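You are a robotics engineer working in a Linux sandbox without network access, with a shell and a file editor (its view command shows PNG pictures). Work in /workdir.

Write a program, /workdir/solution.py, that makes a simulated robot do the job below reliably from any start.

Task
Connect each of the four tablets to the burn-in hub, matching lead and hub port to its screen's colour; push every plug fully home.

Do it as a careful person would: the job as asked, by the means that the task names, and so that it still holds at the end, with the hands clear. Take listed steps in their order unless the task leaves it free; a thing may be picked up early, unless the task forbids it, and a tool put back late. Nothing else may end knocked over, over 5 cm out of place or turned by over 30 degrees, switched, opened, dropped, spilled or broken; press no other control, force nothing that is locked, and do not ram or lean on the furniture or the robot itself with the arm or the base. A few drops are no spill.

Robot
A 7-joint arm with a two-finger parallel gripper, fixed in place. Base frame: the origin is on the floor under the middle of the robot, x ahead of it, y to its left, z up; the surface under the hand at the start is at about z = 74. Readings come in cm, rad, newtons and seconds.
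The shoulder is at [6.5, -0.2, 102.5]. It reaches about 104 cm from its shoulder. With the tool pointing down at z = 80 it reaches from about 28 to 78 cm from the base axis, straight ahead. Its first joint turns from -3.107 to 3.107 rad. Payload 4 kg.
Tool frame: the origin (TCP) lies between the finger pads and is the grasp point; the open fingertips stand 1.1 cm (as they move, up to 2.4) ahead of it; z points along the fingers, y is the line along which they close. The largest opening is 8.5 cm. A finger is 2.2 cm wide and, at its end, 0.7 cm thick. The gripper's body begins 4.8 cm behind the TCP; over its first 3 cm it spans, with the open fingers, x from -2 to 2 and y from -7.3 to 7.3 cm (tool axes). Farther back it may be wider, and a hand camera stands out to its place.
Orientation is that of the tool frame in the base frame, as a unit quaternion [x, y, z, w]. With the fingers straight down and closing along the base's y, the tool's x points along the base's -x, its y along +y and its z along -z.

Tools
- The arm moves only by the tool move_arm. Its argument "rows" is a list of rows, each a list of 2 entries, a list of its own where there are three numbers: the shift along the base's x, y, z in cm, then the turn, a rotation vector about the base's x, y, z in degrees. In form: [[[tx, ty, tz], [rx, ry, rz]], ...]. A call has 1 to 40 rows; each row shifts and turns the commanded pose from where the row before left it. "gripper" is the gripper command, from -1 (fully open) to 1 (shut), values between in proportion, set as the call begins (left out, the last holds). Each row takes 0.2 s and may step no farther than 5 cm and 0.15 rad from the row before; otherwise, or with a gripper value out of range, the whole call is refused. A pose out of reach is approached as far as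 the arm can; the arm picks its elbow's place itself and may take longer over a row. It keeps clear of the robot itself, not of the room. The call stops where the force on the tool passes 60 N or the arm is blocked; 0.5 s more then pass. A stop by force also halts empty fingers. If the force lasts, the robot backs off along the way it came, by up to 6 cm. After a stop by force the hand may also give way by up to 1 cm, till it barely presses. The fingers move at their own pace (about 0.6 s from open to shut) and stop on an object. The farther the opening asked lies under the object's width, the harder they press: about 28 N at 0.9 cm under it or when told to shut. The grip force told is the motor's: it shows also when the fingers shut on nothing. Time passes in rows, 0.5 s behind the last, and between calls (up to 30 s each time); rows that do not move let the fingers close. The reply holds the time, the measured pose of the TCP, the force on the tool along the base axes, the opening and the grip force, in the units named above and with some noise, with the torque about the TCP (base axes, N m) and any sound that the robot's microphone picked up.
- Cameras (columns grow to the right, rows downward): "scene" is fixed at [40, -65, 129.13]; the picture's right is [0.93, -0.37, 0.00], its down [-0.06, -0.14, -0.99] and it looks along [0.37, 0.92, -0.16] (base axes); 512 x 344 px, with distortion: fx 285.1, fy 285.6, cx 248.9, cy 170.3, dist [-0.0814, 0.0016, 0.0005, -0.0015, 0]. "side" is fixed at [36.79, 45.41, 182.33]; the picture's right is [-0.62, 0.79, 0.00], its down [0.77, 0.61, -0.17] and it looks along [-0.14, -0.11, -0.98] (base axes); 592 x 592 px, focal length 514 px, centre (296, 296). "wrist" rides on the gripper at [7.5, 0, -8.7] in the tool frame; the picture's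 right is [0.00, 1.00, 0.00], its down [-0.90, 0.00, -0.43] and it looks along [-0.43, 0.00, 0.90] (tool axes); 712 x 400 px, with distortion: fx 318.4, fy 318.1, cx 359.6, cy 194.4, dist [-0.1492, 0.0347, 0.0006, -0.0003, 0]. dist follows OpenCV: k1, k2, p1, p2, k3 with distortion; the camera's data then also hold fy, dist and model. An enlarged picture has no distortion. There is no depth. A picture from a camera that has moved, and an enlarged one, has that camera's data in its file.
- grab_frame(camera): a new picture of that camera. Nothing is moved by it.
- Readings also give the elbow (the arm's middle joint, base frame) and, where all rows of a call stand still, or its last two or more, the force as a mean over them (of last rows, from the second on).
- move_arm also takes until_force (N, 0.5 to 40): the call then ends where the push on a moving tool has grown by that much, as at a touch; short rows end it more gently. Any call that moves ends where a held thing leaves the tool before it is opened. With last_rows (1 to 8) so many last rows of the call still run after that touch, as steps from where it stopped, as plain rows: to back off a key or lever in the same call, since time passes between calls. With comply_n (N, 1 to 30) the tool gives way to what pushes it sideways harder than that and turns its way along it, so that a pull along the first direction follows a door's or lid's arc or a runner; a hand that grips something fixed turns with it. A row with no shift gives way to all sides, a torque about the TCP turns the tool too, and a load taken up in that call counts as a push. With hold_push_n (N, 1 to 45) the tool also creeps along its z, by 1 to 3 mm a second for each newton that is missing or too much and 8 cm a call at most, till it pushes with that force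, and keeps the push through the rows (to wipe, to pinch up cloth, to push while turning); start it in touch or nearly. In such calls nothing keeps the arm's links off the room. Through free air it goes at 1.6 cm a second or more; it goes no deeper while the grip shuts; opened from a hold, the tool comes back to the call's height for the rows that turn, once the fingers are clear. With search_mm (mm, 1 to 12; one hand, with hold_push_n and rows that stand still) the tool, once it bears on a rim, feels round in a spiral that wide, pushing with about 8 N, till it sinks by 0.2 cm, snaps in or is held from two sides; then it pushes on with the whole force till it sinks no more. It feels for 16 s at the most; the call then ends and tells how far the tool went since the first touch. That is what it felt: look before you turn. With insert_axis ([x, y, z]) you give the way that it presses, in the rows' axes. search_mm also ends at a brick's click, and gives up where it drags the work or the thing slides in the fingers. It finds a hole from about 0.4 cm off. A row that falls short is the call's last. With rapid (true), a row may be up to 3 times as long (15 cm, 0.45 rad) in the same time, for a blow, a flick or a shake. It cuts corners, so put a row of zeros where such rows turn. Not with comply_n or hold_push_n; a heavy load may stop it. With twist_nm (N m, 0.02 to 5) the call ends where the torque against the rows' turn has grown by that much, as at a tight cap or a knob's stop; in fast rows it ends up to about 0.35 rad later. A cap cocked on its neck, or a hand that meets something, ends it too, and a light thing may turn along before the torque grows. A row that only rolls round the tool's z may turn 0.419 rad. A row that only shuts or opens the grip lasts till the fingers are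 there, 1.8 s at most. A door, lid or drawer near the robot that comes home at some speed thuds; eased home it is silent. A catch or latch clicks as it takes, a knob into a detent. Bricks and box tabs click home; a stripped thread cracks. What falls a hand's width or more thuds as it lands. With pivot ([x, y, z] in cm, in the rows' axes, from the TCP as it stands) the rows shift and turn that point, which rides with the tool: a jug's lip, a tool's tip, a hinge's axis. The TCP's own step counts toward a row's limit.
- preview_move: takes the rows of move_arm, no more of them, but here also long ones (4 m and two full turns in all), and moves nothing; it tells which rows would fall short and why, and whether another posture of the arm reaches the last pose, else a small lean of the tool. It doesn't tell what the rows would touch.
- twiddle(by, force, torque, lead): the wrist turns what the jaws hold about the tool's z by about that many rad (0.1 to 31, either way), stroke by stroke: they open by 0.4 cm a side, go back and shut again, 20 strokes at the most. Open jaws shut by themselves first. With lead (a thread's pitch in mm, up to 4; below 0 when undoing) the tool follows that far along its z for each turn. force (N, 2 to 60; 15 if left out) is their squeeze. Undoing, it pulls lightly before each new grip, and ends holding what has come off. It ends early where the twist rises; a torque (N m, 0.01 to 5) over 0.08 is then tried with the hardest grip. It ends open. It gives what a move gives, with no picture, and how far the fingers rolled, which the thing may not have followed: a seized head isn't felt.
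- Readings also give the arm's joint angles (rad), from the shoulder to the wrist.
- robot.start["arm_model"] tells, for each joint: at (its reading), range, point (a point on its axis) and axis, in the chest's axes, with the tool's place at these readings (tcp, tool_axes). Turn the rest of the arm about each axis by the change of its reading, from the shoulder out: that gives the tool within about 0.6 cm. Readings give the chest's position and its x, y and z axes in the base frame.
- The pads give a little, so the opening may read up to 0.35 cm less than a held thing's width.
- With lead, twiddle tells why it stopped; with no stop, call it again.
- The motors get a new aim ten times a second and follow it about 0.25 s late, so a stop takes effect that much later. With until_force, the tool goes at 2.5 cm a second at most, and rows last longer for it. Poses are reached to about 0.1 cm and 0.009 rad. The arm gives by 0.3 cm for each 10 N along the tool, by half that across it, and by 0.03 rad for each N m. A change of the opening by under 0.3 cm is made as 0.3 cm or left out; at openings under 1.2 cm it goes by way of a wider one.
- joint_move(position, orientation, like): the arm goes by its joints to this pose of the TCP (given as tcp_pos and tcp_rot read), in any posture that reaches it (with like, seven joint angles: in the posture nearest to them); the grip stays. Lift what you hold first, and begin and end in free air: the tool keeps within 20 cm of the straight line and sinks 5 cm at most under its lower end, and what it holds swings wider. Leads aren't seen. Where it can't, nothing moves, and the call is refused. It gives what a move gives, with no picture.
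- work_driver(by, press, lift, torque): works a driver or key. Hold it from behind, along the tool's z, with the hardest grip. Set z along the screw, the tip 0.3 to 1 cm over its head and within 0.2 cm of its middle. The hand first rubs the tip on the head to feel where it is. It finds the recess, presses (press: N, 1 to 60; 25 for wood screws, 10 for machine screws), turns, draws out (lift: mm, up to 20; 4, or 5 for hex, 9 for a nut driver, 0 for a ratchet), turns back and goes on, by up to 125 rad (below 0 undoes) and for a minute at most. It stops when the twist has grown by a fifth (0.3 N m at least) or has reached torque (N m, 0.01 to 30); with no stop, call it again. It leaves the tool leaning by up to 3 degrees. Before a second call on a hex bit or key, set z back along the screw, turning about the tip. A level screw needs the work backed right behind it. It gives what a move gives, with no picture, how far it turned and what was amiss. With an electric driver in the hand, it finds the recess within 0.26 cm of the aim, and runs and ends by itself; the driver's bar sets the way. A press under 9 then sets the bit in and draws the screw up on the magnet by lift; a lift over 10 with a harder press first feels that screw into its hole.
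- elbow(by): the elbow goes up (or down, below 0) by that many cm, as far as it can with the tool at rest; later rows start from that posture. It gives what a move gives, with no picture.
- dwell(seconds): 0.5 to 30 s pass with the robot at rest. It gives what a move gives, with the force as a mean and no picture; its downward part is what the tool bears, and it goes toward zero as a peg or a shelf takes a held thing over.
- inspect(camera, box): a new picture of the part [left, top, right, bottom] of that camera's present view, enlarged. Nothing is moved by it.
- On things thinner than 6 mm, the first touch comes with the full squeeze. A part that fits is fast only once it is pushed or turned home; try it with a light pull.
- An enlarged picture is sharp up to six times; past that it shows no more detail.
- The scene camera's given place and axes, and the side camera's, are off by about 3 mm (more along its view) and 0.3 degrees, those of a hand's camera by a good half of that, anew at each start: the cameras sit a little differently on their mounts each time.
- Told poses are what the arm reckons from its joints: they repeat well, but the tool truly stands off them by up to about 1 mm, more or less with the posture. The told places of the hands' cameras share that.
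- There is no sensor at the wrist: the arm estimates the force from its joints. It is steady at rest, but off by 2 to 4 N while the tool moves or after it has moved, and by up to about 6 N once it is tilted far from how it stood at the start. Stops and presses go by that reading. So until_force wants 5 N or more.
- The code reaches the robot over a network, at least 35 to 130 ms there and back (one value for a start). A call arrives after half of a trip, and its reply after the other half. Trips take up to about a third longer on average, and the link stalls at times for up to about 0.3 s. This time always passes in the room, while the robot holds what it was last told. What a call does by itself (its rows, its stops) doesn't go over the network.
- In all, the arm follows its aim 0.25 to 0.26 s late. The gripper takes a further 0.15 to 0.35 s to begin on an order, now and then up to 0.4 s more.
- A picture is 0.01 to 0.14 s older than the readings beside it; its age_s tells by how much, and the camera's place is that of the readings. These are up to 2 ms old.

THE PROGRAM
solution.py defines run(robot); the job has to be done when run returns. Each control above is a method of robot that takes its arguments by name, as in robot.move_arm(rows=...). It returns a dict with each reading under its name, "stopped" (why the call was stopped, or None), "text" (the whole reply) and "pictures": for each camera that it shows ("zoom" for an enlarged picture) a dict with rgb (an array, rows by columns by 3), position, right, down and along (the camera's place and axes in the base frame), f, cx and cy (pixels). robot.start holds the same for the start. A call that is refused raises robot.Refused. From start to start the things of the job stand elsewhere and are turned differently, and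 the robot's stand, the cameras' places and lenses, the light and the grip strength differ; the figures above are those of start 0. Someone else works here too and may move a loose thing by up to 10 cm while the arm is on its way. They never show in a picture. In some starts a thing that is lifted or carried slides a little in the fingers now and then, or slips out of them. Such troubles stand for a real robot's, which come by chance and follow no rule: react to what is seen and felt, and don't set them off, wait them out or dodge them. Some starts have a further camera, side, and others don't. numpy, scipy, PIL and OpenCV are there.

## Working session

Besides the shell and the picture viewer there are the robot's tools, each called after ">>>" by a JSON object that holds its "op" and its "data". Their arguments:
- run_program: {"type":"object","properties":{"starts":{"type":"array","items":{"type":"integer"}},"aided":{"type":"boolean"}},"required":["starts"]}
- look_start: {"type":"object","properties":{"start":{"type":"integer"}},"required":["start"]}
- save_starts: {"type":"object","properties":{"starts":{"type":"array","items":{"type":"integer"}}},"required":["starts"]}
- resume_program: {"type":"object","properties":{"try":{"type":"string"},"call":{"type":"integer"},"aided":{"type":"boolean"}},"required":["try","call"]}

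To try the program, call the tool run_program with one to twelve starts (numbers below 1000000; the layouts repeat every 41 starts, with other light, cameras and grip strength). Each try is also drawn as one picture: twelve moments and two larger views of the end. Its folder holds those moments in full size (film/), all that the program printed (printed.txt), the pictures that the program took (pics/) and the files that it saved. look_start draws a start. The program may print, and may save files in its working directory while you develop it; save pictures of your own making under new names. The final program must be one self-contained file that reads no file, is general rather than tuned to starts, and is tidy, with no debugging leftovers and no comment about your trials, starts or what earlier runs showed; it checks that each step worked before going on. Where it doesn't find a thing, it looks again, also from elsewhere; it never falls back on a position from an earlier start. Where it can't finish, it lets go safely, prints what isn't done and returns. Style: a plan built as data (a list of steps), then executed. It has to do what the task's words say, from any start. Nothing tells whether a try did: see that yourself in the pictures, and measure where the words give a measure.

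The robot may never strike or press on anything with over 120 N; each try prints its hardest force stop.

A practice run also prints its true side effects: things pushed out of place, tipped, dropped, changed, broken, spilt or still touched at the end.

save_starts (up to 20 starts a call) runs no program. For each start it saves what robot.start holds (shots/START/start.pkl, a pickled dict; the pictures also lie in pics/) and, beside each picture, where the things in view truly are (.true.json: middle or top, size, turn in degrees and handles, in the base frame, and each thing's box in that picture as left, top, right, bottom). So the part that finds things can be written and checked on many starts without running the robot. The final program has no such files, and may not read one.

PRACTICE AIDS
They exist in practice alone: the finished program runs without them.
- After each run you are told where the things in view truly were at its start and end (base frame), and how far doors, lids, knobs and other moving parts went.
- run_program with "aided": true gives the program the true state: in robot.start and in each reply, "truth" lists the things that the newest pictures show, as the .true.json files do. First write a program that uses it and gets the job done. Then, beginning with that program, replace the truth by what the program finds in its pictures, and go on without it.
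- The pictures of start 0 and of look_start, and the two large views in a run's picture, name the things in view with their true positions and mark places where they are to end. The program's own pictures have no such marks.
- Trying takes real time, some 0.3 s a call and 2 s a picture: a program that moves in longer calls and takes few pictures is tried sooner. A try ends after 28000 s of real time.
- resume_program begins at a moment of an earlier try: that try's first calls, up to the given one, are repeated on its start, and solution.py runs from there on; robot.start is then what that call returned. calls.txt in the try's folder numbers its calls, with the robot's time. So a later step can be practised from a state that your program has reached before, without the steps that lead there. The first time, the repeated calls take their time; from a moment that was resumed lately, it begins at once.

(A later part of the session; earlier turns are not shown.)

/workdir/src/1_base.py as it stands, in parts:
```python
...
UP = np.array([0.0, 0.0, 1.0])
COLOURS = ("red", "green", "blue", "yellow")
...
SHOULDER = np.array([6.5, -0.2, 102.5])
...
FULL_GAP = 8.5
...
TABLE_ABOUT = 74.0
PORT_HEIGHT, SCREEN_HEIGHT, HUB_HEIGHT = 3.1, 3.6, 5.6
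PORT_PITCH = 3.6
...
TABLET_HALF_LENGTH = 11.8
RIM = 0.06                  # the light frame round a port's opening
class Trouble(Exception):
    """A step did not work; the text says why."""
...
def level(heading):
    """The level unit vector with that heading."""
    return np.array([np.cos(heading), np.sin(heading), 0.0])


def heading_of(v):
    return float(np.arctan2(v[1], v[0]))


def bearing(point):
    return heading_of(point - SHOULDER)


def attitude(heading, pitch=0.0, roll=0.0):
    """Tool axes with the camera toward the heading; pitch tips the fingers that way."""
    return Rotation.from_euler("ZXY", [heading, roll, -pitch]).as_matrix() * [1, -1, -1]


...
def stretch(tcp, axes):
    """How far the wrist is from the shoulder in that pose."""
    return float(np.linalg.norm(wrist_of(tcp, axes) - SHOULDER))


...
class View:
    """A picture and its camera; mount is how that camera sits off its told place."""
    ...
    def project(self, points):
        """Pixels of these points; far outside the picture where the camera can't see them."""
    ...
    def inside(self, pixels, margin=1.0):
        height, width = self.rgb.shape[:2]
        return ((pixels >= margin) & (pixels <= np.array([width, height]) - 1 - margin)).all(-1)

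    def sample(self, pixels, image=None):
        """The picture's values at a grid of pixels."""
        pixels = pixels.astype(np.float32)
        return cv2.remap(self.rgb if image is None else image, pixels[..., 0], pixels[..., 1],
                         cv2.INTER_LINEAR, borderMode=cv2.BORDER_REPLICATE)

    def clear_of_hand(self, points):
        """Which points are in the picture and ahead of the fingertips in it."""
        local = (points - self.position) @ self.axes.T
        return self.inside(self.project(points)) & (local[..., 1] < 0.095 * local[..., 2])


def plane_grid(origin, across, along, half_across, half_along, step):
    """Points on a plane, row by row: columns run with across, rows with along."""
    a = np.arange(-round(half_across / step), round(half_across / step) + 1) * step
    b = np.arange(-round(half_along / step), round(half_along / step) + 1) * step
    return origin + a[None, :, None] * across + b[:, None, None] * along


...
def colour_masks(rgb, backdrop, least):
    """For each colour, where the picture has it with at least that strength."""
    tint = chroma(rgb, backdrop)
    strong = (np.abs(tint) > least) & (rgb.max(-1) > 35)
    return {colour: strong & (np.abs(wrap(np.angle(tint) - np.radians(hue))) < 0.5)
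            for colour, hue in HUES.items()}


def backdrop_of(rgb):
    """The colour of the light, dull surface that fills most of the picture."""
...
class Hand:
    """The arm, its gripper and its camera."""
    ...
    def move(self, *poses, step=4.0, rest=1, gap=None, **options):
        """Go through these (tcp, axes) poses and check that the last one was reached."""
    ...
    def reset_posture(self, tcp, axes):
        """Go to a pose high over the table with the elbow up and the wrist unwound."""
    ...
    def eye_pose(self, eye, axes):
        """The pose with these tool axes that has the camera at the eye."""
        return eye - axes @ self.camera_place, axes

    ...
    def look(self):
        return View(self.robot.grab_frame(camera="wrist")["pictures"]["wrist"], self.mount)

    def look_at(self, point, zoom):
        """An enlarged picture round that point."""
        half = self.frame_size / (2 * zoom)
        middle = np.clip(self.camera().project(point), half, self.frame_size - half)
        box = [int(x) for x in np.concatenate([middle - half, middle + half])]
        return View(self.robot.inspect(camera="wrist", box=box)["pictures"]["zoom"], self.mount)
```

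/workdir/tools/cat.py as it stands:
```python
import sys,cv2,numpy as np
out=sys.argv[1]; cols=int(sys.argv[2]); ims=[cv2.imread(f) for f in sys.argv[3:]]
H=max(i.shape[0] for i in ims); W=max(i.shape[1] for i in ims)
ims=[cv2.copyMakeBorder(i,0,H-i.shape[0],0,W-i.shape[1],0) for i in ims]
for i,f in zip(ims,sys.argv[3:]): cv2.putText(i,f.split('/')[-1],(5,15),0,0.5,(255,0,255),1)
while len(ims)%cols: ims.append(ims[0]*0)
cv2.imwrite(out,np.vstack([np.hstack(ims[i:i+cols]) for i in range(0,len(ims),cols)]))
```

View /workdir/tmp/a.png

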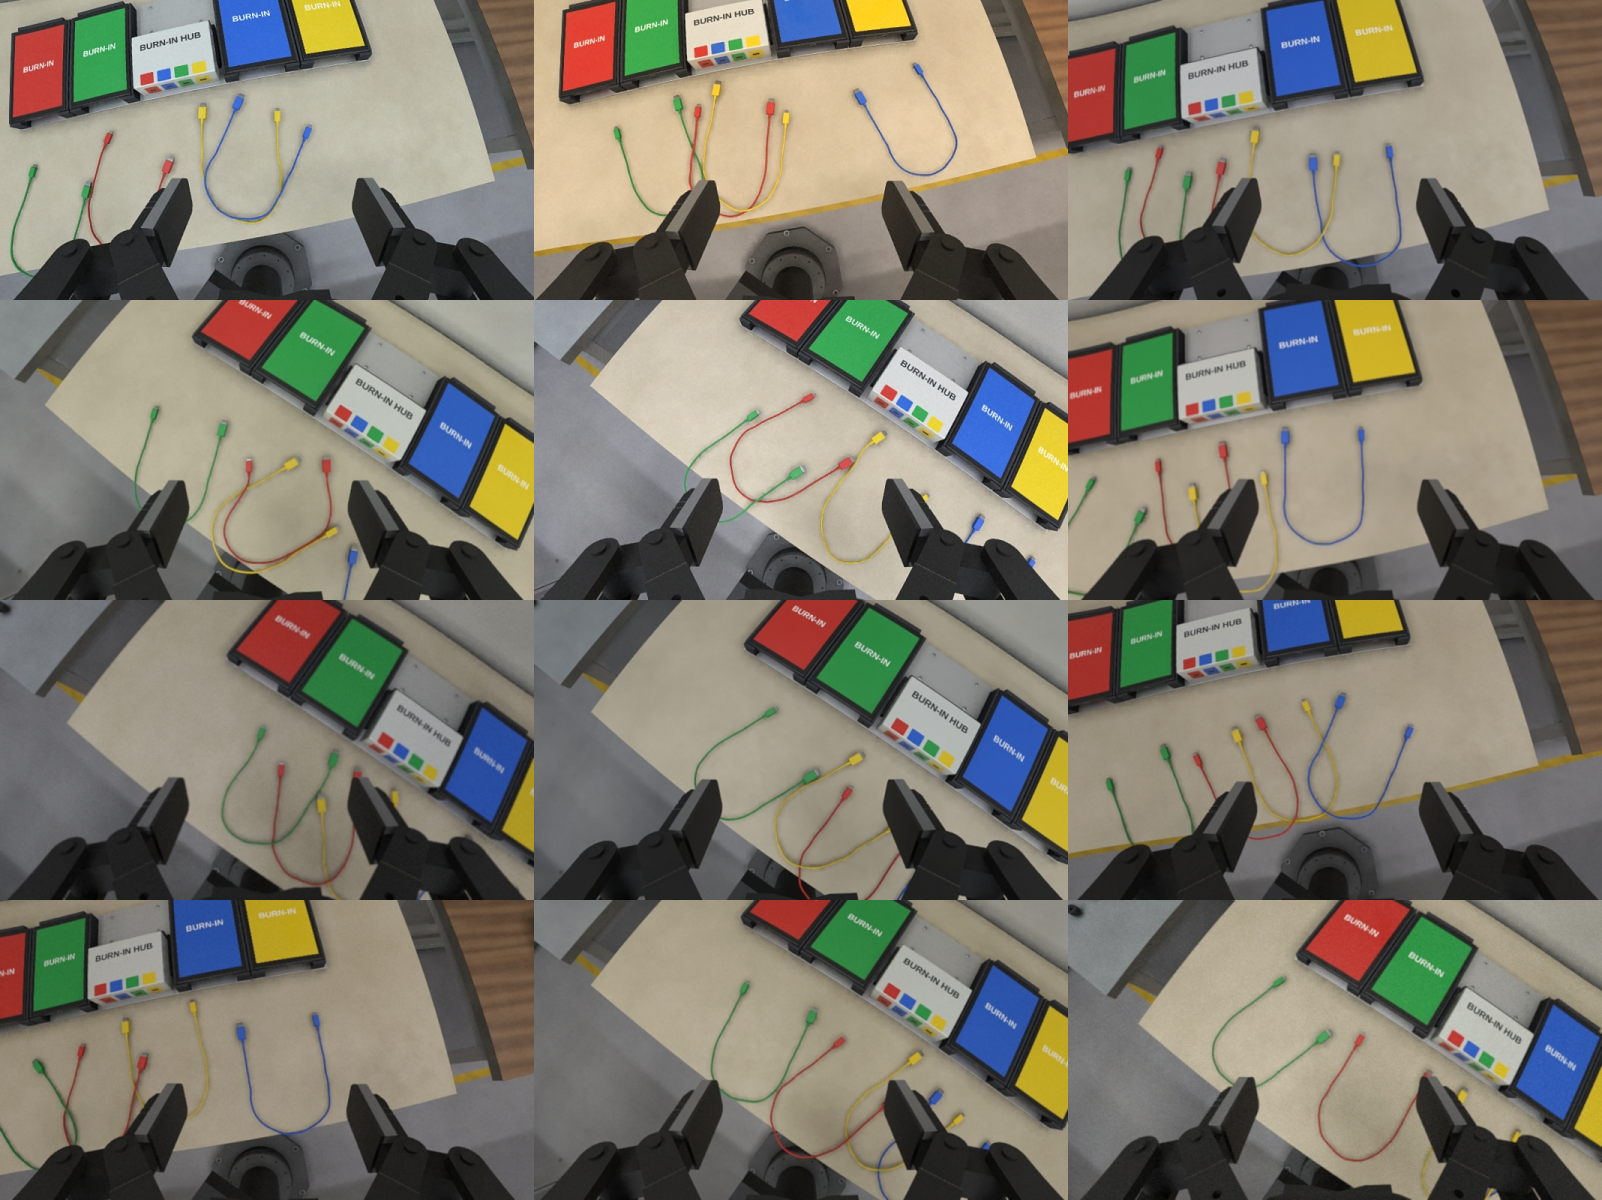

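```bash
cd /workdir; cat > src/2_rack.py <<'E'

# ---------------------------------------------------------------- the rack

@dataclass(frozen=True)
class Kind:
    """A kind of plug, and the opening of the port that takes it."""
    name: str
    width: float            # of the coloured body
    height: float
    length: float
    nose: float             # the metal part: length, width, height
    nose_width: float
    nose_height: float
    opening: tuple


WIDE = Kind("wide", 1.6, 0.9, 2.6, 0.9, 1.2, 0.45, (1.33, 0.57))
SMALL = Kind("small", 1.2, 0.75, 2.3, 0.7, 0.83, 0.26, (0.96, 0.38))


class Rack:
    """Where the rack stands: origin is the middle of the hub's front, at the ports' height."""

    def __init__(self, origin, heading):
        self.ports = {}
        self.place(origin, heading)

    def place(self, origin, heading):
        self.origin, self.heading = origin, heading
        self.inward, self.left = level(heading), level(heading + np.pi / 2)
        self.table = origin[2] - PORT_HEIGHT

    def point(self, out, left, height):
        """The point that far in front of the rack, to the left, and over the table."""
        return self.origin - out * self.inward + left * self.left + (height - PORT_HEIGHT) * UP

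    def local(self, points):
        offset = points - self.origin
        return -offset @ self.inward, offset @ self.left, offset[..., 2] + PORT_HEIGHT

    def hub_ports(self):
        return [self.point(0, PORT_PITCH * i, PORT_HEIGHT) for i in (-1.5, -0.5, 0.5, 1.5)]


def find_screens(view):
    """The screens in a picture from above: colour -> (middle, whether it shows whole)."""
    step = 0.3
    below = np.append(view.position[:2], TABLE_ABOUT + SCREEN_HEIGHT)
    grid = plane_grid(below, level(0), level(np.pi / 2), 90, 90, step)
    pixels = view.project(grid)
    seen = view.inside(pixels)
    well_seen = ndimage.binary_erosion(view.clear_of_hand(grid), iterations=2)
    screens = {}
    for colour, mask in colour_masks(view.sample(pixels), backdrop_of(view.rgb), 0.3).items():
        mask = cv2.morphologyEx((mask & seen).astype(np.uint8), cv2.MORPH_OPEN, np.ones((5, 5)))
        for contour in sorted(cv2.findContours(mask, cv2.RETR_EXTERNAL, cv2.CHAIN_APPROX_NONE)[0],
                              key=cv2.contourArea):
            (column, row), sides, _ = cv2.minAreaRect(contour)
            short, long = sorted(step * np.array(sides))
            if cv2.contourArea(contour) * step ** 2 > 70 and 7 < short < 16 and long < 26:
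                whole = well_seen[contour[:, 0, 1], contour[:, 0, 0]].all()
                screens[colour] = (grid[round(row), round(column)],
                                   bool(whole and short > 11 and long > 18))
    return screens


def search_pose(hand, facing, radius, pitch=0.7):
    eye = np.append((SHOULDER + radius * level(facing))[:2], TABLE_ABOUT + 48)
    return hand.eye_pose(eye, attitude(facing, pitch))


def find_rack(hand):
    """Look round for the four screens, and place the rack and the tablets' ports by them."""
    first = facing = bearing(hand.tcp)
    hand.reset_posture(*search_pose(hand, facing, 50))
    glimpsed, screens = {}, {}
    for turn, radius in [(0, 50), (0, 54), (0.3, 58), (-0.3, 58), (0.6, 50), (-0.6, 50),
                         (0, 46), (1.1, 50), (-1.1, 50), (0, 62)]:
        try:
            hand.move(search_pose(hand, facing + turn, radius), gap=FULL_GAP)
        except Trouble:
            continue
        for colour, (middle, whole) in find_screens(hand.look()).items():
            glimpsed[colour] = middle
            if whole:
                screens[colour] = middle
        if len(screens) == len(COLOURS):
            break
        facing = bearing(np.mean(list(glimpsed.values()), axis=0)) if glimpsed else first
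    else:
        screens = {**glimpsed, **screens}
    if len(screens) < len(COLOURS):
        raise Trouble("the four screens were not all found")
    middles = np.array(list(screens.values()))
    middle = middles.mean(0)
    inward = np.append(np.linalg.svd((middles - middle)[:, :2])[2][1], 0)
    inward *= np.sign(inward @ (middle - SHOULDER))
    rack = Rack(middle - TABLET_HALF_LENGTH * inward + (PORT_HEIGHT - SCREEN_HEIGHT) * UP,
                heading_of(inward))
    for colour, screen in screens.items():
        rack.ports[colour, SMALL] = rack.point(0, rack.local(screen)[1], PORT_HEIGHT)
    return rack


def spot_port(view, rack, guess, kind, reach):
    """The pixel of the port within reach of the guess, or None: a dark slot in a light rim."""
    step = 0.0125
    half = np.array(kind.opening) / 2
    outer = half + RIM + (0.04 if kind is SMALL else 0.0)
    offsets = np.abs(plane_grid(np.zeros(2), *np.eye(2), *outer, step))
    beyond = (offsets - half).max(-1)
    template = np.clip(np.minimum(beyond, RIM - beyond if kind is SMALL else 1) / step + 0.5, 0, 1)
    grid = plane_grid(guess, rack.left, UP, *(outer + reach), step)
    pixels = view.project(grid)
    light = view.sample(pixels).max(-1).astype(np.float32)
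    score = cv2.matchTemplate(np.sqrt(light), cv2.GaussianBlur(template.astype(np.float32), (0, 0), 1.2),
                              cv2.TM_CCOEFF_NORMED)
    row, column = np.unravel_index(np.argmax(score), score.shape)
    on_edge = not (0 < row < score.shape[0] - 1 and 0 < column < score.shape[1] - 1)
    if on_edge or score[row, column] < 0.6:
        return None
    found = grid[row + template.shape[0] // 2, column + template.shape[1] // 2].copy()
    for axis, (before, peak, after) in ((UP, score[row - 1:row + 2, column]),
                                        (rack.left, score[row, column - 1:column + 2])):
        found += axis * step * 0.5 * (before - after) / min(before - 2 * peak + after, -1e-9)
    corners = found + np.array([[a, b] for a in (-1, 1) for b in (-1, 1)]) * outer @ [rack.left, UP]
    if not view.clear_of_hand(corners).all():
        return None
    return view.project(found)


def port_viewpoint(hand, rack, target, turn, pitch):
    """A pose with about that attitude from which a port at the target shows well, or None."""
    best, best_score = None, -np.inf
    for tilt in (pitch, pitch - 0.15, pitch - 0.3, pitch + 0.2):
        axes = attitude(rack.heading + turn, tilt)
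        camera_axes = hand.camera_axes @ axes.T
        for out in (16, 14, 12, 10, 8, 6):
            for aside in (0, 3, -3, 6, -6, 9, -9):
                eye = target - out * rack.inward + aside * rack.left
                eye[2] = rack.table + 9 + (axes @ hand.camera_place)[2]
                tcp, _ = hand.eye_pose(eye, axes)
                x, y, z = camera_axes @ (target - eye)
                score = min(out, 12) - 0.3 * abs(aside - 5 * turn) - 12 * abs(tilt - pitch)
                if (abs(x) < 0.75 * z and -0.5 * z < y < -0.05 * z and 29 < stretch(tcp, axes) < 70
                        and score > best_score):
                    best, best_score = (tcp, axes), score
    return best


def miss(view, point, pixel):
    """By how many cm the pixel's line of sight misses the point, in the picture's two directions."""
    return (view.project(point) - pixel) / view.focal * np.linalg.norm(point - view.position)


def port_views(hand, rack, target, attitudes, zoom):
    """Enlarged pictures of the rack's front at the target, one for each attitude within reach."""
    for turn, pitch in attitudes:
        pose = port_viewpoint(hand, rack, target, turn, pitch)
        if pose is None:
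            continue
        try:
            hand.move(pose, rest=2, gap=3)
        except Trouble:
            continue
        yield hand.look_at(target, zoom)


def measure_hub(hand, rack):
    """Place the hub's ports and read their colours. Seeing them from many sides also tells
    how the camera sits on the hand."""
    sightings, votes = [], np.zeros((4, len(COLOURS)))
    attitudes = [(0, 0.5), (0.9, 0.4), (1.7, 0.0), (1.4, 0.6), (0, 0.7), (-0.9, 0.4), (-1.7, 0.0),
                 (-1.4, 0.6), (0, 0.35)]
    views = 0
    for view in port_views(hand, rack, rack.origin, attitudes, 2.6):
        reach = 1.5 if views < 2 else 0.6
        pixels = [spot_port(view, rack, guess, WIDE, reach) for guess in rack.hub_ports()]
        found = [(view.picture, i, pixel) for i, pixel in enumerate(pixels) if pixel is not None]
        if len(found) < 2:
            continue
        sightings += found
        views += 1
        error = fit_hub(hand, rack, sightings)
        view = View(view.picture, hand.mount)
        for _, i, _ in found:
            label = view.sample(view.project(plane_grid(rack.hub_ports()[i], rack.left, UP, 1.1, 1.0, 0.1)))
            masks = colour_masks(label, backdrop_of(view.rgb), 0.3)
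            votes[i] += [masks[colour].mean() for colour in COLOURS]
    if views < 4 or error > 0.08:
        raise Trouble("the hub's ports could not be measured")
    if sorted(votes.argmax(1)) != list(range(len(COLOURS))):
        raise Trouble("the colours of the hub's ports could not be told apart")
    for port, vote in zip(rack.hub_ports(), votes):
        rack.ports[COLOURS[vote.argmax()], WIDE] = port


def fit_hub(hand, rack, sightings):
    """Fit the hub's place and the camera's mount to the sightings; returns the typical miss."""
    before = np.concatenate([rack.origin, [rack.heading]])

    def misses(x):
        ports = Rack(x[:3], x[3]).hub_ports()
        return np.concatenate([miss(View(picture, x[4:]), ports[i], pixel)
                               for picture, i, pixel in sightings])

    def residuals(x):
        return np.concatenate([misses(x) / 0.03, (x[:4] - before) / [1, 1, 0.5, 0.05],
                               x[4:] / [0.2, 0.2, 0.3, 0.004, 0.004, 0.004]])

    x = least_squares(residuals, np.concatenate([before, hand.mount]), loss="soft_l1",
                      x_scale=[1, 1, 1, 0.1] + [1] * 3 + [0.05] * 3).x
    rack.place(x[:3], x[3])
    hand.mount = x[4:]
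    return float(np.sqrt(np.mean(misses(x) ** 2)))


def measure_tablet(hand, rack, colour):
    """Place a tablet's port, which lies about mid-way along its near edge."""
    guess = rack.point(0, rack.local(rack.ports[colour, SMALL])[1], PORT_HEIGHT)
    attitudes = [(0, 0.55), (0.6, 0.5), (-0.6, 0.5), (0, 0.75), (1.2, 0.3), (-1.2, 0.3)]
    sightings = []
    for view in port_views(hand, rack, guess, attitudes, 4.5):
        pixel = spot_port(view, rack, guess, SMALL, 1.3)
        if pixel is None:
            continue
        sightings.append((view, pixel))

        def misses(point):
            return np.concatenate([miss(seen, point, at) for seen, at in sightings])

        port = least_squares(lambda point: np.append(misses(point) / 0.02, (point - guess) / [0.3, 0.3, 0.05]),
                             guess, loss="soft_l1").x
        if len(sightings) >= 3 and np.sort(np.abs(misses(port)))[4] < 0.06:
            rack.ports[colour, SMALL] = port
            return
    raise Trouble(f"the {colour} tablet's port could not be measured")

E
cat > tmp/x2.py <<'E'
def run(robot):
    np.set_printoptions(precision=3,suppress=True,linewidth=200)
    hand=Hand(robot)
    rack=find_rack(hand); log=open('log.txt','w')
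    P=lambda *a: print(*a,file=log,flush=True)
    P('rough',rack.origin,np.degrees(rack.heading),{k[0]:round(rack.local(v)[1],2) for k,v in rack.ports.items()})
    global fit_hub
    fh=fit_hub; S=[]
    def fit2(h,r,s):
        e=fh(h,r,s); P('fit',len(s),round(e,4),r.origin,round(np.degrees(r.heading),3),h.mount[:3],np.degrees(h.mount[3:]),h.joints); S[:]=s; return e
    fit_hub=fit2
    measure_hub(hand,rack)
    ports=rack.hub_ports()
    P(np.array([np.append(i,miss(View(p,hand.mount),ports[i],px)) for p,i,px in S]).T)
    for c in COLOURS:
        try: measure_tablet(hand,rack,c)
        except Trouble as e: P(e)
        P(c,np.array(rack.local(rack.ports[c,SMALL])),np.array(rack.local(rack.ports[c,WIDE])),hand.joints)
    pickle.dump((rack.origin,rack.heading,hand.mount),open('cal.pkl','wb'))
    for left in (0,):
        eye=rack.point(13,left,46)
        hand.move(hand.eye_pose(eye,attitude(rack.heading,0.2)),gap=8.5)
        hand.look()
        for l in (-30,0,30):
            for o in (5,20): hand.look_at(rack.point(o,l,0),2.4)
    T={t['name']:t for t in robot.grab_frame(camera='side')['truth']}
    for n in ['wide blue plug','small yellow plug','wide yellow plug','small red plug']:
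        t=T.get(n)
        if not t: continue
        y=np.radians(t['yaw']+90); c=np.array(t['centre'])
        for dh,p in [(0,0.3),(1.0,0.3),(-1.0,0.3),(0,0)]:
            A=attitude(y+dh,p)
            try:
                hand.move((c+UP*9,A)); hand.move((c+UP*6.5+level(y+dh)*(1-6.5*np.tan(p)),A),rest=2); v=hand.look_at(c,6)
                pickle.dump((v.picture,t),open(f'plug_{n[0]}{n.split()[1][0]}_{dh}_{p}.pkl','wb'))
            except Trouble as e: P(n,e)
E
(cat src/1_base.py src/2_rack.py; echo "import time,pickle"; cat tmp/x2.py) > solution.py
```

```text
(no output)
```

>>> {"op": "run_program", "data": {"starts": [8,13,21,35], "aided": true}}

```text
start 8: the program crashed; ended at 66 s after 40 calls; force stops 0; side effects: none; picture: runs/009_start8/film.png
truly, at the start (base frame, cm): red lead middle [32.9, 16.8, 74.3]; wide red plug middle [49.1, 15.3, 74.4], turned -55.0 degrees; small red plug middle [40.2, 28.1, 74.4], turned -55.0 degrees; green lead middle [27.9, 39.5, 74.1]; wide green plug middle [43.4, 37.0, 74.4], turned -69.0 degrees; small green plug middle [37.9, 51.6, 74.4], turned -69.0 degrees; blue lead middle [27.5, -11.6, 74.1]; wide blue plug middle [36.9, 1.0, 74.4], turned -67.0 degrees; small blue plug middle [43.1, -13.3, 74.4], turned -67.0 degrees; yellow lead middle [29.8, 20.0, 74.2]; wide yellow plug middle [45.5, 21.0, 74.4], turned -116.0 degrees; small yellow plug middle [38.6, 7.0, 74.4], turned -116.0 degrees; blue screen tablet middle [68.3, -4.5, 77.1], turned -90.0 degrees; yellow screen tablet middle [68.3, -20.5, 77.1], turned -90.0 degrees; burn-in hub middle [62.5, 13.0, 77.1], turned -90.0 degrees
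truly, at the end (base frame, cm): red lead middle [32.9, 16.8, 74.3]; wide red plug middle [49.1, 15.3, 74.4], turned -55.0 degrees; small red plug middle [40.2, 28.1, 74.4], turned -55.0 degrees; green lead middle [27.9, 39.5, 74.1]; wide green plug middle [43.4, 37.0, 74.4], turned -69.0 degrees; small green plug middle [37.9, 51.6, 74.4], turned -69.0 degrees; blue lead middle [27.5, -11.6, 74.1]; wide blue plug middle [36.9, 1.0, 74.4], turned -67.0 degrees; small blue plug middle [43.1, -13.3, 74.4], turned -67.0 degrees; yellow lead middle [29.8, 20.0, 74.2]; wide yellow plug middle [45.5, 21.0, 74.4], turned -116.0 degrees; small yellow plug middle [38.6, 7.0, 74.4], turned -116.0 degrees; burn-in hub middle [62.5, 13.0, 77.1], turned -90.0 degrees; blue screen tablet middle [68.3, -4.5, 77.1], turned -90.0 degrees; green screen tablet middle [68.3, 30.5, 77.1], turned -90.0 degrees; yellow screen tablet middle [68.3, -20.5, 77.1], turned -90.0 degrees
Traceback (most recent call last):
  File "solution.py", line 520, in run
    measure_hub(hand,rack)
    ~~~~~~~~~~~^^^^^^^^^^^
  File "solution.py", line 460, in measure_hub
    raise Trouble("the hub's ports could not be measured")
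<run_path>.Trouble: the hub's ports could not be measured

start 13: the program ran to its end; ended at 166 s after 121 calls; force stops 0; side effects: none; picture: runs/009_start13/film.png
truly, at the start (base frame, cm): red lead middle [39.2, 30.3, 74.2]; wide red plug middle [48.0, 17.3, 74.4], turned -115.0 degrees; small red plug middle [55.0, 31.3, 74.4], turned -116.0 degrees; green lead middle [30.1, 35.9, 73.7]; wide green plug middle [40.8, 24.4, 74.5], turned -111.0 degrees; small green plug middle [45.3, 38.7, 74.4], turned -109.0 degrees; blue lead middle [39.4, -20.4, 74.2]; wide blue plug middle [53.4, -13.3, 74.4], turned -93.0 degrees; small blue plug middle [52.6, -28.9, 74.4], turned -93.0 degrees; yellow lead middle [40.1, 9.7, 74.2]; wide yellow plug middle [56.2, 14.7, 74.4], turned -111.0 degrees; small yellow plug middle [50.7, 0.0, 74.4], turned -111.0 degrees; green screen tablet middle [73.3, 30.5, 77.1], turned -90.0 degrees; burn-in hub middle [67.5, 13.0, 77.1], turned -90.0 degrees; red screen tablet middle [73.3, 46.5, 77.1], turned -90.0 degrees
truly, at the end (base frame, cm): red lead middle [39.2, 30.3, 74.2]; wide red plug middle [48.0, 17.3, 74.4], turned -115.0 degrees; small red plug middle [55.0, 31.3, 74.4], turned -116.0 degrees; green lead middle [30.1, 35.9, 73.7]; wide green plug middle [40.8, 24.4, 74.5], turned -111.0 degrees; small green plug middle [45.3, 38.7, 74.4], turned -109.0 degrees; blue lead middle [39.4, -20.4, 74.2]; wide blue plug middle [53.4, -13.3, 74.4], turned -93.0 degrees; small blue plug middle [52.6, -28.9, 74.4], turned -93.0 degrees; yellow lead middle [40.1, 9.7, 74.2]; wide yellow plug middle [56.2, 14.7, 74.4], turned -111.0 degrees; small yellow plug middle [50.7, 0.0, 74.4], turned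 -111.0 degrees; green screen tablet middle [73.3, 30.5, 77.1], turned -90.0 degrees; burn-in hub middle [67.5, 13.0, 77.1], turned -90.0 degrees; red screen tablet middle [73.3, 46.5, 77.1], turned -90.0 degrees; blue screen tablet middle [73.3, -4.5, 77.1], turned -90.0 degrees

start 21: the program crashed; ended at 69 s after 40 calls; force stops 0; side effects: none; picture: runs/009_start21/film.png
truly, at the start (base frame, cm): red lead middle [34.7, 8.5, 74.3]; wide red plug middle [50.4, 8.1, 74.4], turned -61.0 degrees; small red plug middle [43.0, 21.8, 74.4], turned -61.0 degrees; green lead middle [35.4, 20.2, 74.2]; wide green plug middle [50.8, 14.1, 74.4], turned -76.0 degrees; small green plug middle [47.0, 29.2, 74.4], turned -76.0 degrees; blue lead middle [37.0, -25.5, 74.2]; wide blue plug middle [52.0, -20.7, 74.4], turned -102.0 degrees; small blue plug middle [48.7, -36.0, 74.4], turned -102.0 degrees; yellow lead middle [36.0, -3.2, 74.2]; wide yellow plug middle [41.8, 11.4, 74.4], turned -51.0 degrees; small yellow plug middle [51.6, -0.8, 74.4], turned -51.0 degrees; blue screen tablet middle [68.3, -14.5, 77.1], turned -90.0 degrees; yellow screen tablet middle [68.3, -30.5, 77.1], turned -90.0 degrees; burn-in hub middle [62.5, 3.0, 77.1], turned -90.0 degrees
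truly, at the end (base frame, cm): red lead middle [34.7, 8.5, 74.3]; wide red plug middle [50.4, 8.1, 74.4], turned -61.0 degrees; small red plug middle [43.0, 21.8, 74.4], turned -61.0 degrees; green lead middle [35.4, 20.2, 74.2]; wide green plug middle [50.8, 14.1, 74.4], turned -76.0 degrees; small green plug middle [47.0, 29.2, 74.4], turned -76.0 degrees; blue lead middle [37.0, -25.5, 74.2]; wide blue plug middle [52.0, -20.7, 74.4], turned -102.0 degrees; small blue plug middle [48.7, -36.0, 74.4], turned -102.0 degrees; yellow lead middle [36.0, -3.2, 74.2]; wide yellow plug middle [41.8, 11.4, 74.4], turned -51.0 degrees; small yellow plug middle [51.6, -0.8, 74.4], turned -51.0 degrees; burn-in hub middle [62.5, 3.0, 77.1], turned -90.0 degrees; blue screen tablet middle [68.3, -14.5, 77.1], turned -90.0 degrees; green screen tablet middle [68.3, 20.5, 77.1], turned -90.0 degrees; yellow screen tablet middle [68.3, -30.5, 77.1], turned -90.0 degrees
Traceback (most recent call last):
  File "solution.py", line 520, in run
    measure_hub(hand,rack)
    ~~~~~~~~~~~^^^^^^^^^^^
  File "solution.py", line 460, in measure_hub
    raise Trouble("the hub's ports could not be measured")
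<run_path>.Trouble: the hub's ports could not be measured

start 35: the program ran to its end; ended at 145 s after 103 calls; force stops 0; side effects: none; picture: runs/009_start35/film.png
truly, at the start (base frame, cm): red lead middle [12.2, 48.0, 74.3]; wide red plug middle [28.2, 46.3, 74.5], turned -68.0 degrees; small red plug middle [21.4, 60.2, 74.4], turned -66.0 degrees; green lead middle [1.3, 56.7, 74.3]; wide green plug middle [11.9, 67.4, 74.4], turned -10.0 degrees; small green plug middle [-3.0, 72.6, 74.4], turned -13.0 degrees; blue lead middle [40.6, 17.8, 74.2]; wide blue plug middle [45.0, 33.0, 74.4], turned -46.0 degrees; small blue plug middle [55.8, 21.8, 74.4], turned -46.0 degrees; yellow lead middle [28.7, 39.3, 74.2]; wide yellow plug middle [31.8, 54.6, 74.4], turned -45.0 degrees; small yellow plug middle [43.6, 44.6, 74.4], turned -41.0 degrees; burn-in hub middle [42.0, 60.5, 77.1], turned -45.0 degrees
truly, at the end (base frame, cm): red lead middle [12.2, 48.0, 74.3]; wide red plug middle [28.2, 46.3, 74.5], turned -68.0 degrees; small red plug middle [21.4, 60.2, 74.4], turned -66.0 degrees; green lead middle [1.3, 56.7, 74.3]; wide green plug middle [11.9, 67.4, 74.4], turned -10.0 degrees; small green plug middle [-3.0, 72.6, 74.4], turned -13.0 degrees; blue lead middle [40.6, 17.8, 74.2]; wide blue plug middle [45.0, 33.0, 74.4], turned -46.0 degrees; small blue plug middle [55.8, 21.8, 74.4], turned -46.0 degrees; yellow lead middle [28.7, 39.3, 74.2]; wide yellow plug middle [31.8, 54.6, 74.4], turned -45.0 degrees; small yellow plug middle [43.6, 44.6, 74.4], turned -41.0 degrees; burn-in hub middle [42.0, 60.5, 77.1], turned -45.0 degrees; green screen tablet middle [33.8, 76.9, 77.1], turned -45.0 degrees;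 red screen tablet middle [22.5, 88.3, 77.1], turned -45.0 degrees; blue screen tablet middle [58.5, 52.2, 77.1], turned -45.0 degrees
```

```bash
cd /workdir; for s in 8 13 21 35; do cut -c1-170 runs/009_start$s/log.txt; done; P=runs/009_start8/pics; python3 tools/cat.py tmp/a.png 3 $(ls $P/*zoom.png | head -6)
```

```text
rough [57.451 12.503 77.1  ] 2.9744402991961563 {'red': np.float64(33.5), 'yellow': np.float64(-33.46), 'green': np.float64(17.31), 'blue': np.float64(-17.36)}
fit 2 0.0028 [55.553 12.503 80.232] 15.465 [ 0.029 -0.025  0.216] [-0.009  0.022 -0.015] [-0.464  0.571 -0.73   2.274  0.559  0.161  0.279]
rough [62.013 12.685 77.1  ] 1.191079583041941 {'red': np.float64(33.47), 'green': np.float64(17.58), 'blue': np.float64(-17.41), 'yellow': np.float64(-33.64)}
fit 4 0.0074 [61.634 13.02  76.932] -0.035 [ 0.013 -0.015 -0.056] [-0.01  -0.016  0.006] [ 0.559  0.518  0.253  2.232 -0.522 -0.079  0.178]
fit 7 0.0108 [61.561 12.959 76.926] -0.048 [ 0.091  0.04  -0.022] [0.009 0.042 0.008] [-0.314  0.581 -0.559  2.154  0.096  0.185  0.686]
fit 9 0.0102 [61.551 12.939 76.957] -0.128 [ 0.12   0.046 -0.04 ] [ 0.007  0.088 -0.03 ] [ 0.066  0.689 -0.391  1.723  0.522  0.883  0.96 ]
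fit 11 0.0109 [61.529 12.953 77.   ] -0.088 [ 0.102  0.056 -0.075] [0.019 0.077 0.002] [-0.808  0.869 -0.895  1.993  0.077  0.489  1.473]
fit 15 0.015 [61.475 12.965 77.021] 0.067 [ 0.105  0.089 -0.052] [-0.001  0.116  0.182] [ 0.126  0.759 -0.75   2.311 -1.108 -0.965  0.635]
fit 18 0.0145 [61.476 12.959 77.018] 0.043 [ 0.093  0.095 -0.034] [-0.029  0.066  0.15 ] [ 0.047  0.747 -0.78   1.951 -1.997 -1.038  0.728]
fit 20 0.0148 [61.473 12.966 77.037] 0.059 [ 0.076  0.092 -0.052] [-0.023  0.034  0.155] [-0.311  0.827 -0.895  1.754 -2.471 -0.827  0.597]
fit 23 0.0139 [61.473 12.966 77.039] 0.044 [ 0.077  0.098 -0.052] [-0.042  0.037  0.155] [ 0.372  0.911 -0.607  1.576 -2.215 -1.408  0.398]
fit 27 0.0162 [61.47  12.959 77.039] 0.036 [ 0.058  0.108 -0.047] [-0.079 -0.003  0.119] [-0.113  0.649 -0.724  2.283 -1.236 -0.644  0.951]
[[ 0.     1.     2.     3.     1.     2.     3.     1.     2.     1.     2.     0.     1.     2.     3.     0.     1.     2.     1.     2.     0.     1.     2.     0.    
 [ 0.068  0.049  0.    -0.004  0.001 -0.006  0.004  0.014  0.006  0.002 -0.009 -0.005 -0.006 -0.007 -0.01   0.016  0.004  0.012 -0.014  0.003 -0.001 -0.006  0.012 -0.008 
 [ 0.02   0.008  0.019  0.008  0.008  0.017  0.008  0.001  0.003 -0.004  0.006 -0.005 -0.015 -0.003 -0.014  0.008  0.004  0.017 -0.009 -0.012  0.001  0.002  0.007 -0.016 
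red [-0.043 33.5    3.066] [-0.   5.4  3.1] [ 0.75   1.058 -0.703  1.194 -2.026 -1.396  0.922]
green [-0.009 17.498  3.107] [ 0.  -1.8  3.1] [ 0.478  0.826 -0.675  1.744 -1.981 -1.122  0.784]
blue [  0.006 -17.496   3.071] [-0.   1.8  3.1] [-0.201  0.508 -0.354  2.339 -1.37  -0.485  0.777]
yellow [  0.026 -33.484   3.09 ] [ 0.  -5.4  3.1] [-0.648  0.527 -0.241  2.239 -0.974 -0.209  0.885]
rough [58.068  2.893 77.1  ] 0.5926703556285419 {'yellow': np.float64(-33.39), 'green': np.float64(17.6), 'blue': np.float64(-17.77), 'red': np.float64(33.57)}
fit 2 0.0058 [55.86   2.79  80.329] 11.264 [ 0.026 -0.029  0.217] [-0.017  0.028 -0.013] [-0.82   0.625 -0.833  2.253  0.435  0.241  0.642]
rough [37.649 56.279 77.1  ] 44.64089444040073 {'red': np.float64(33.46), 'yellow': np.float64(-33.57), 'green': np.float64(17.55), 'blue': np.float64(-17.45)}
fit 4 0.0026 [37.705 56.032 77.026] 44.877 [-0.008 -0.008 -0.023] [-0.006  0.01  -0.001] [ 0.771  0.815 -0.824  2.222  2.044  0.956 -2.34 ]
fit 7 0.0099 [37.797 56.095 77.054] 44.747 [ 0.032 -0.131  0.012] [-0.014  0.064 -0.009] [ 1.114  0.593  0.178  1.948  2.238 -0.454 -1.646]
fit 9 0.0098 [37.765 56.093 77.208] 44.604 [ 0.03  -0.142 -0.132] [-0.039  0.131 -0.061] [ 1.485  0.831  0.607  1.466  2.794 -0.993 -1.506]
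fit 12 0.0136 [37.824 56.11  77.102] 44.67 [ 0.1  -0.14 -0.04] [-0.075  0.19   0.023] [ 0.826  0.703  0.194  1.848  2.1   -0.873 -0.834]
fit 16 0.0257 [37.833 56.119 77.099] 44.702 [ 0.099 -0.136 -0.   ] [-0.071  0.094  0.082] [ 1.827  0.7    0.67   2.258  0.066 -0.302 -0.696]
fit 18 0.0288 [37.859 56.105 77.086] 44.558 [ 0.054 -0.172  0.049] [-0.043 -0.063 -0.133] [ 1.887  0.846  0.86   1.714 -0.318  0.726 -1.147]
fit 20 0.0307 [37.857 56.124 77.13 ] 44.533 [ 0.005 -0.191 -0.02 ] [-0.008 -0.147 -0.152] [ 1.477  0.834  0.71   1.522 -0.791  1.033 -1.431]
fit 22 0.0294 [37.857 56.125 77.133] 44.521 [ 0.006 -0.186 -0.022] [-0.024 -0.146 -0.147] [ 1.887  1.073  0.836  1.265 -0.161  1.244 -1.862]
fit 26 0.027 [37.862 56.128 77.132] 44.545 [ 0.003 -0.188 -0.028] [-0.016 -0.152 -0.156] [ 1.573  0.628  0.44   2.07   0.513 -0.003 -1.009]
[[ 0.     1.     2.     3.     1.     2.     3.     1.     2.     1.     2.     3.     0.     1.     2.     3.     1.     2.     1.     2.     1.     2.     0.     1.    
 [-0.044 -0.047 -0.056 -0.072  0.021  0.021  0.043  0.02  -0.003  0.001 -0.013 -0.001 -0.004  0.     0.004  0.007  0.037  0.035 -0.018  0.001 -0.005  0.008 -0.002  0.    
 [-0.02  -0.039 -0.045 -0.066 -0.012  0.009  0.013  0.018  0.043 -0.028 -0.013 -0.003  0.034  0.025  0.035  0.03   0.002  0.021 -0.043 -0.026 -0.005  0.006  0.012 -0.    
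red [ 0.224 33.58   3.068] [-0.   5.4  3.1] [ 1.885  1.152  0.291  0.738  0.243  1.285 -1.655]
green [ 0.121 17.535  3.085] [-0.  -1.8  3.1] [ 1.831  0.855  0.337  1.44   0.328  0.829 -1.653]
blue [ -0.154 -17.498   3.067] [0.  1.8 3.1] [ 1.297  0.585  0.44   2.122  0.761  0.164 -1.52 ]
yellow [ -0.276 -33.496   3.082] [ 0.  -5.4  3.1] [ 0.721  0.567  0.264  2.11   1.431  0.023 -1.777]
```

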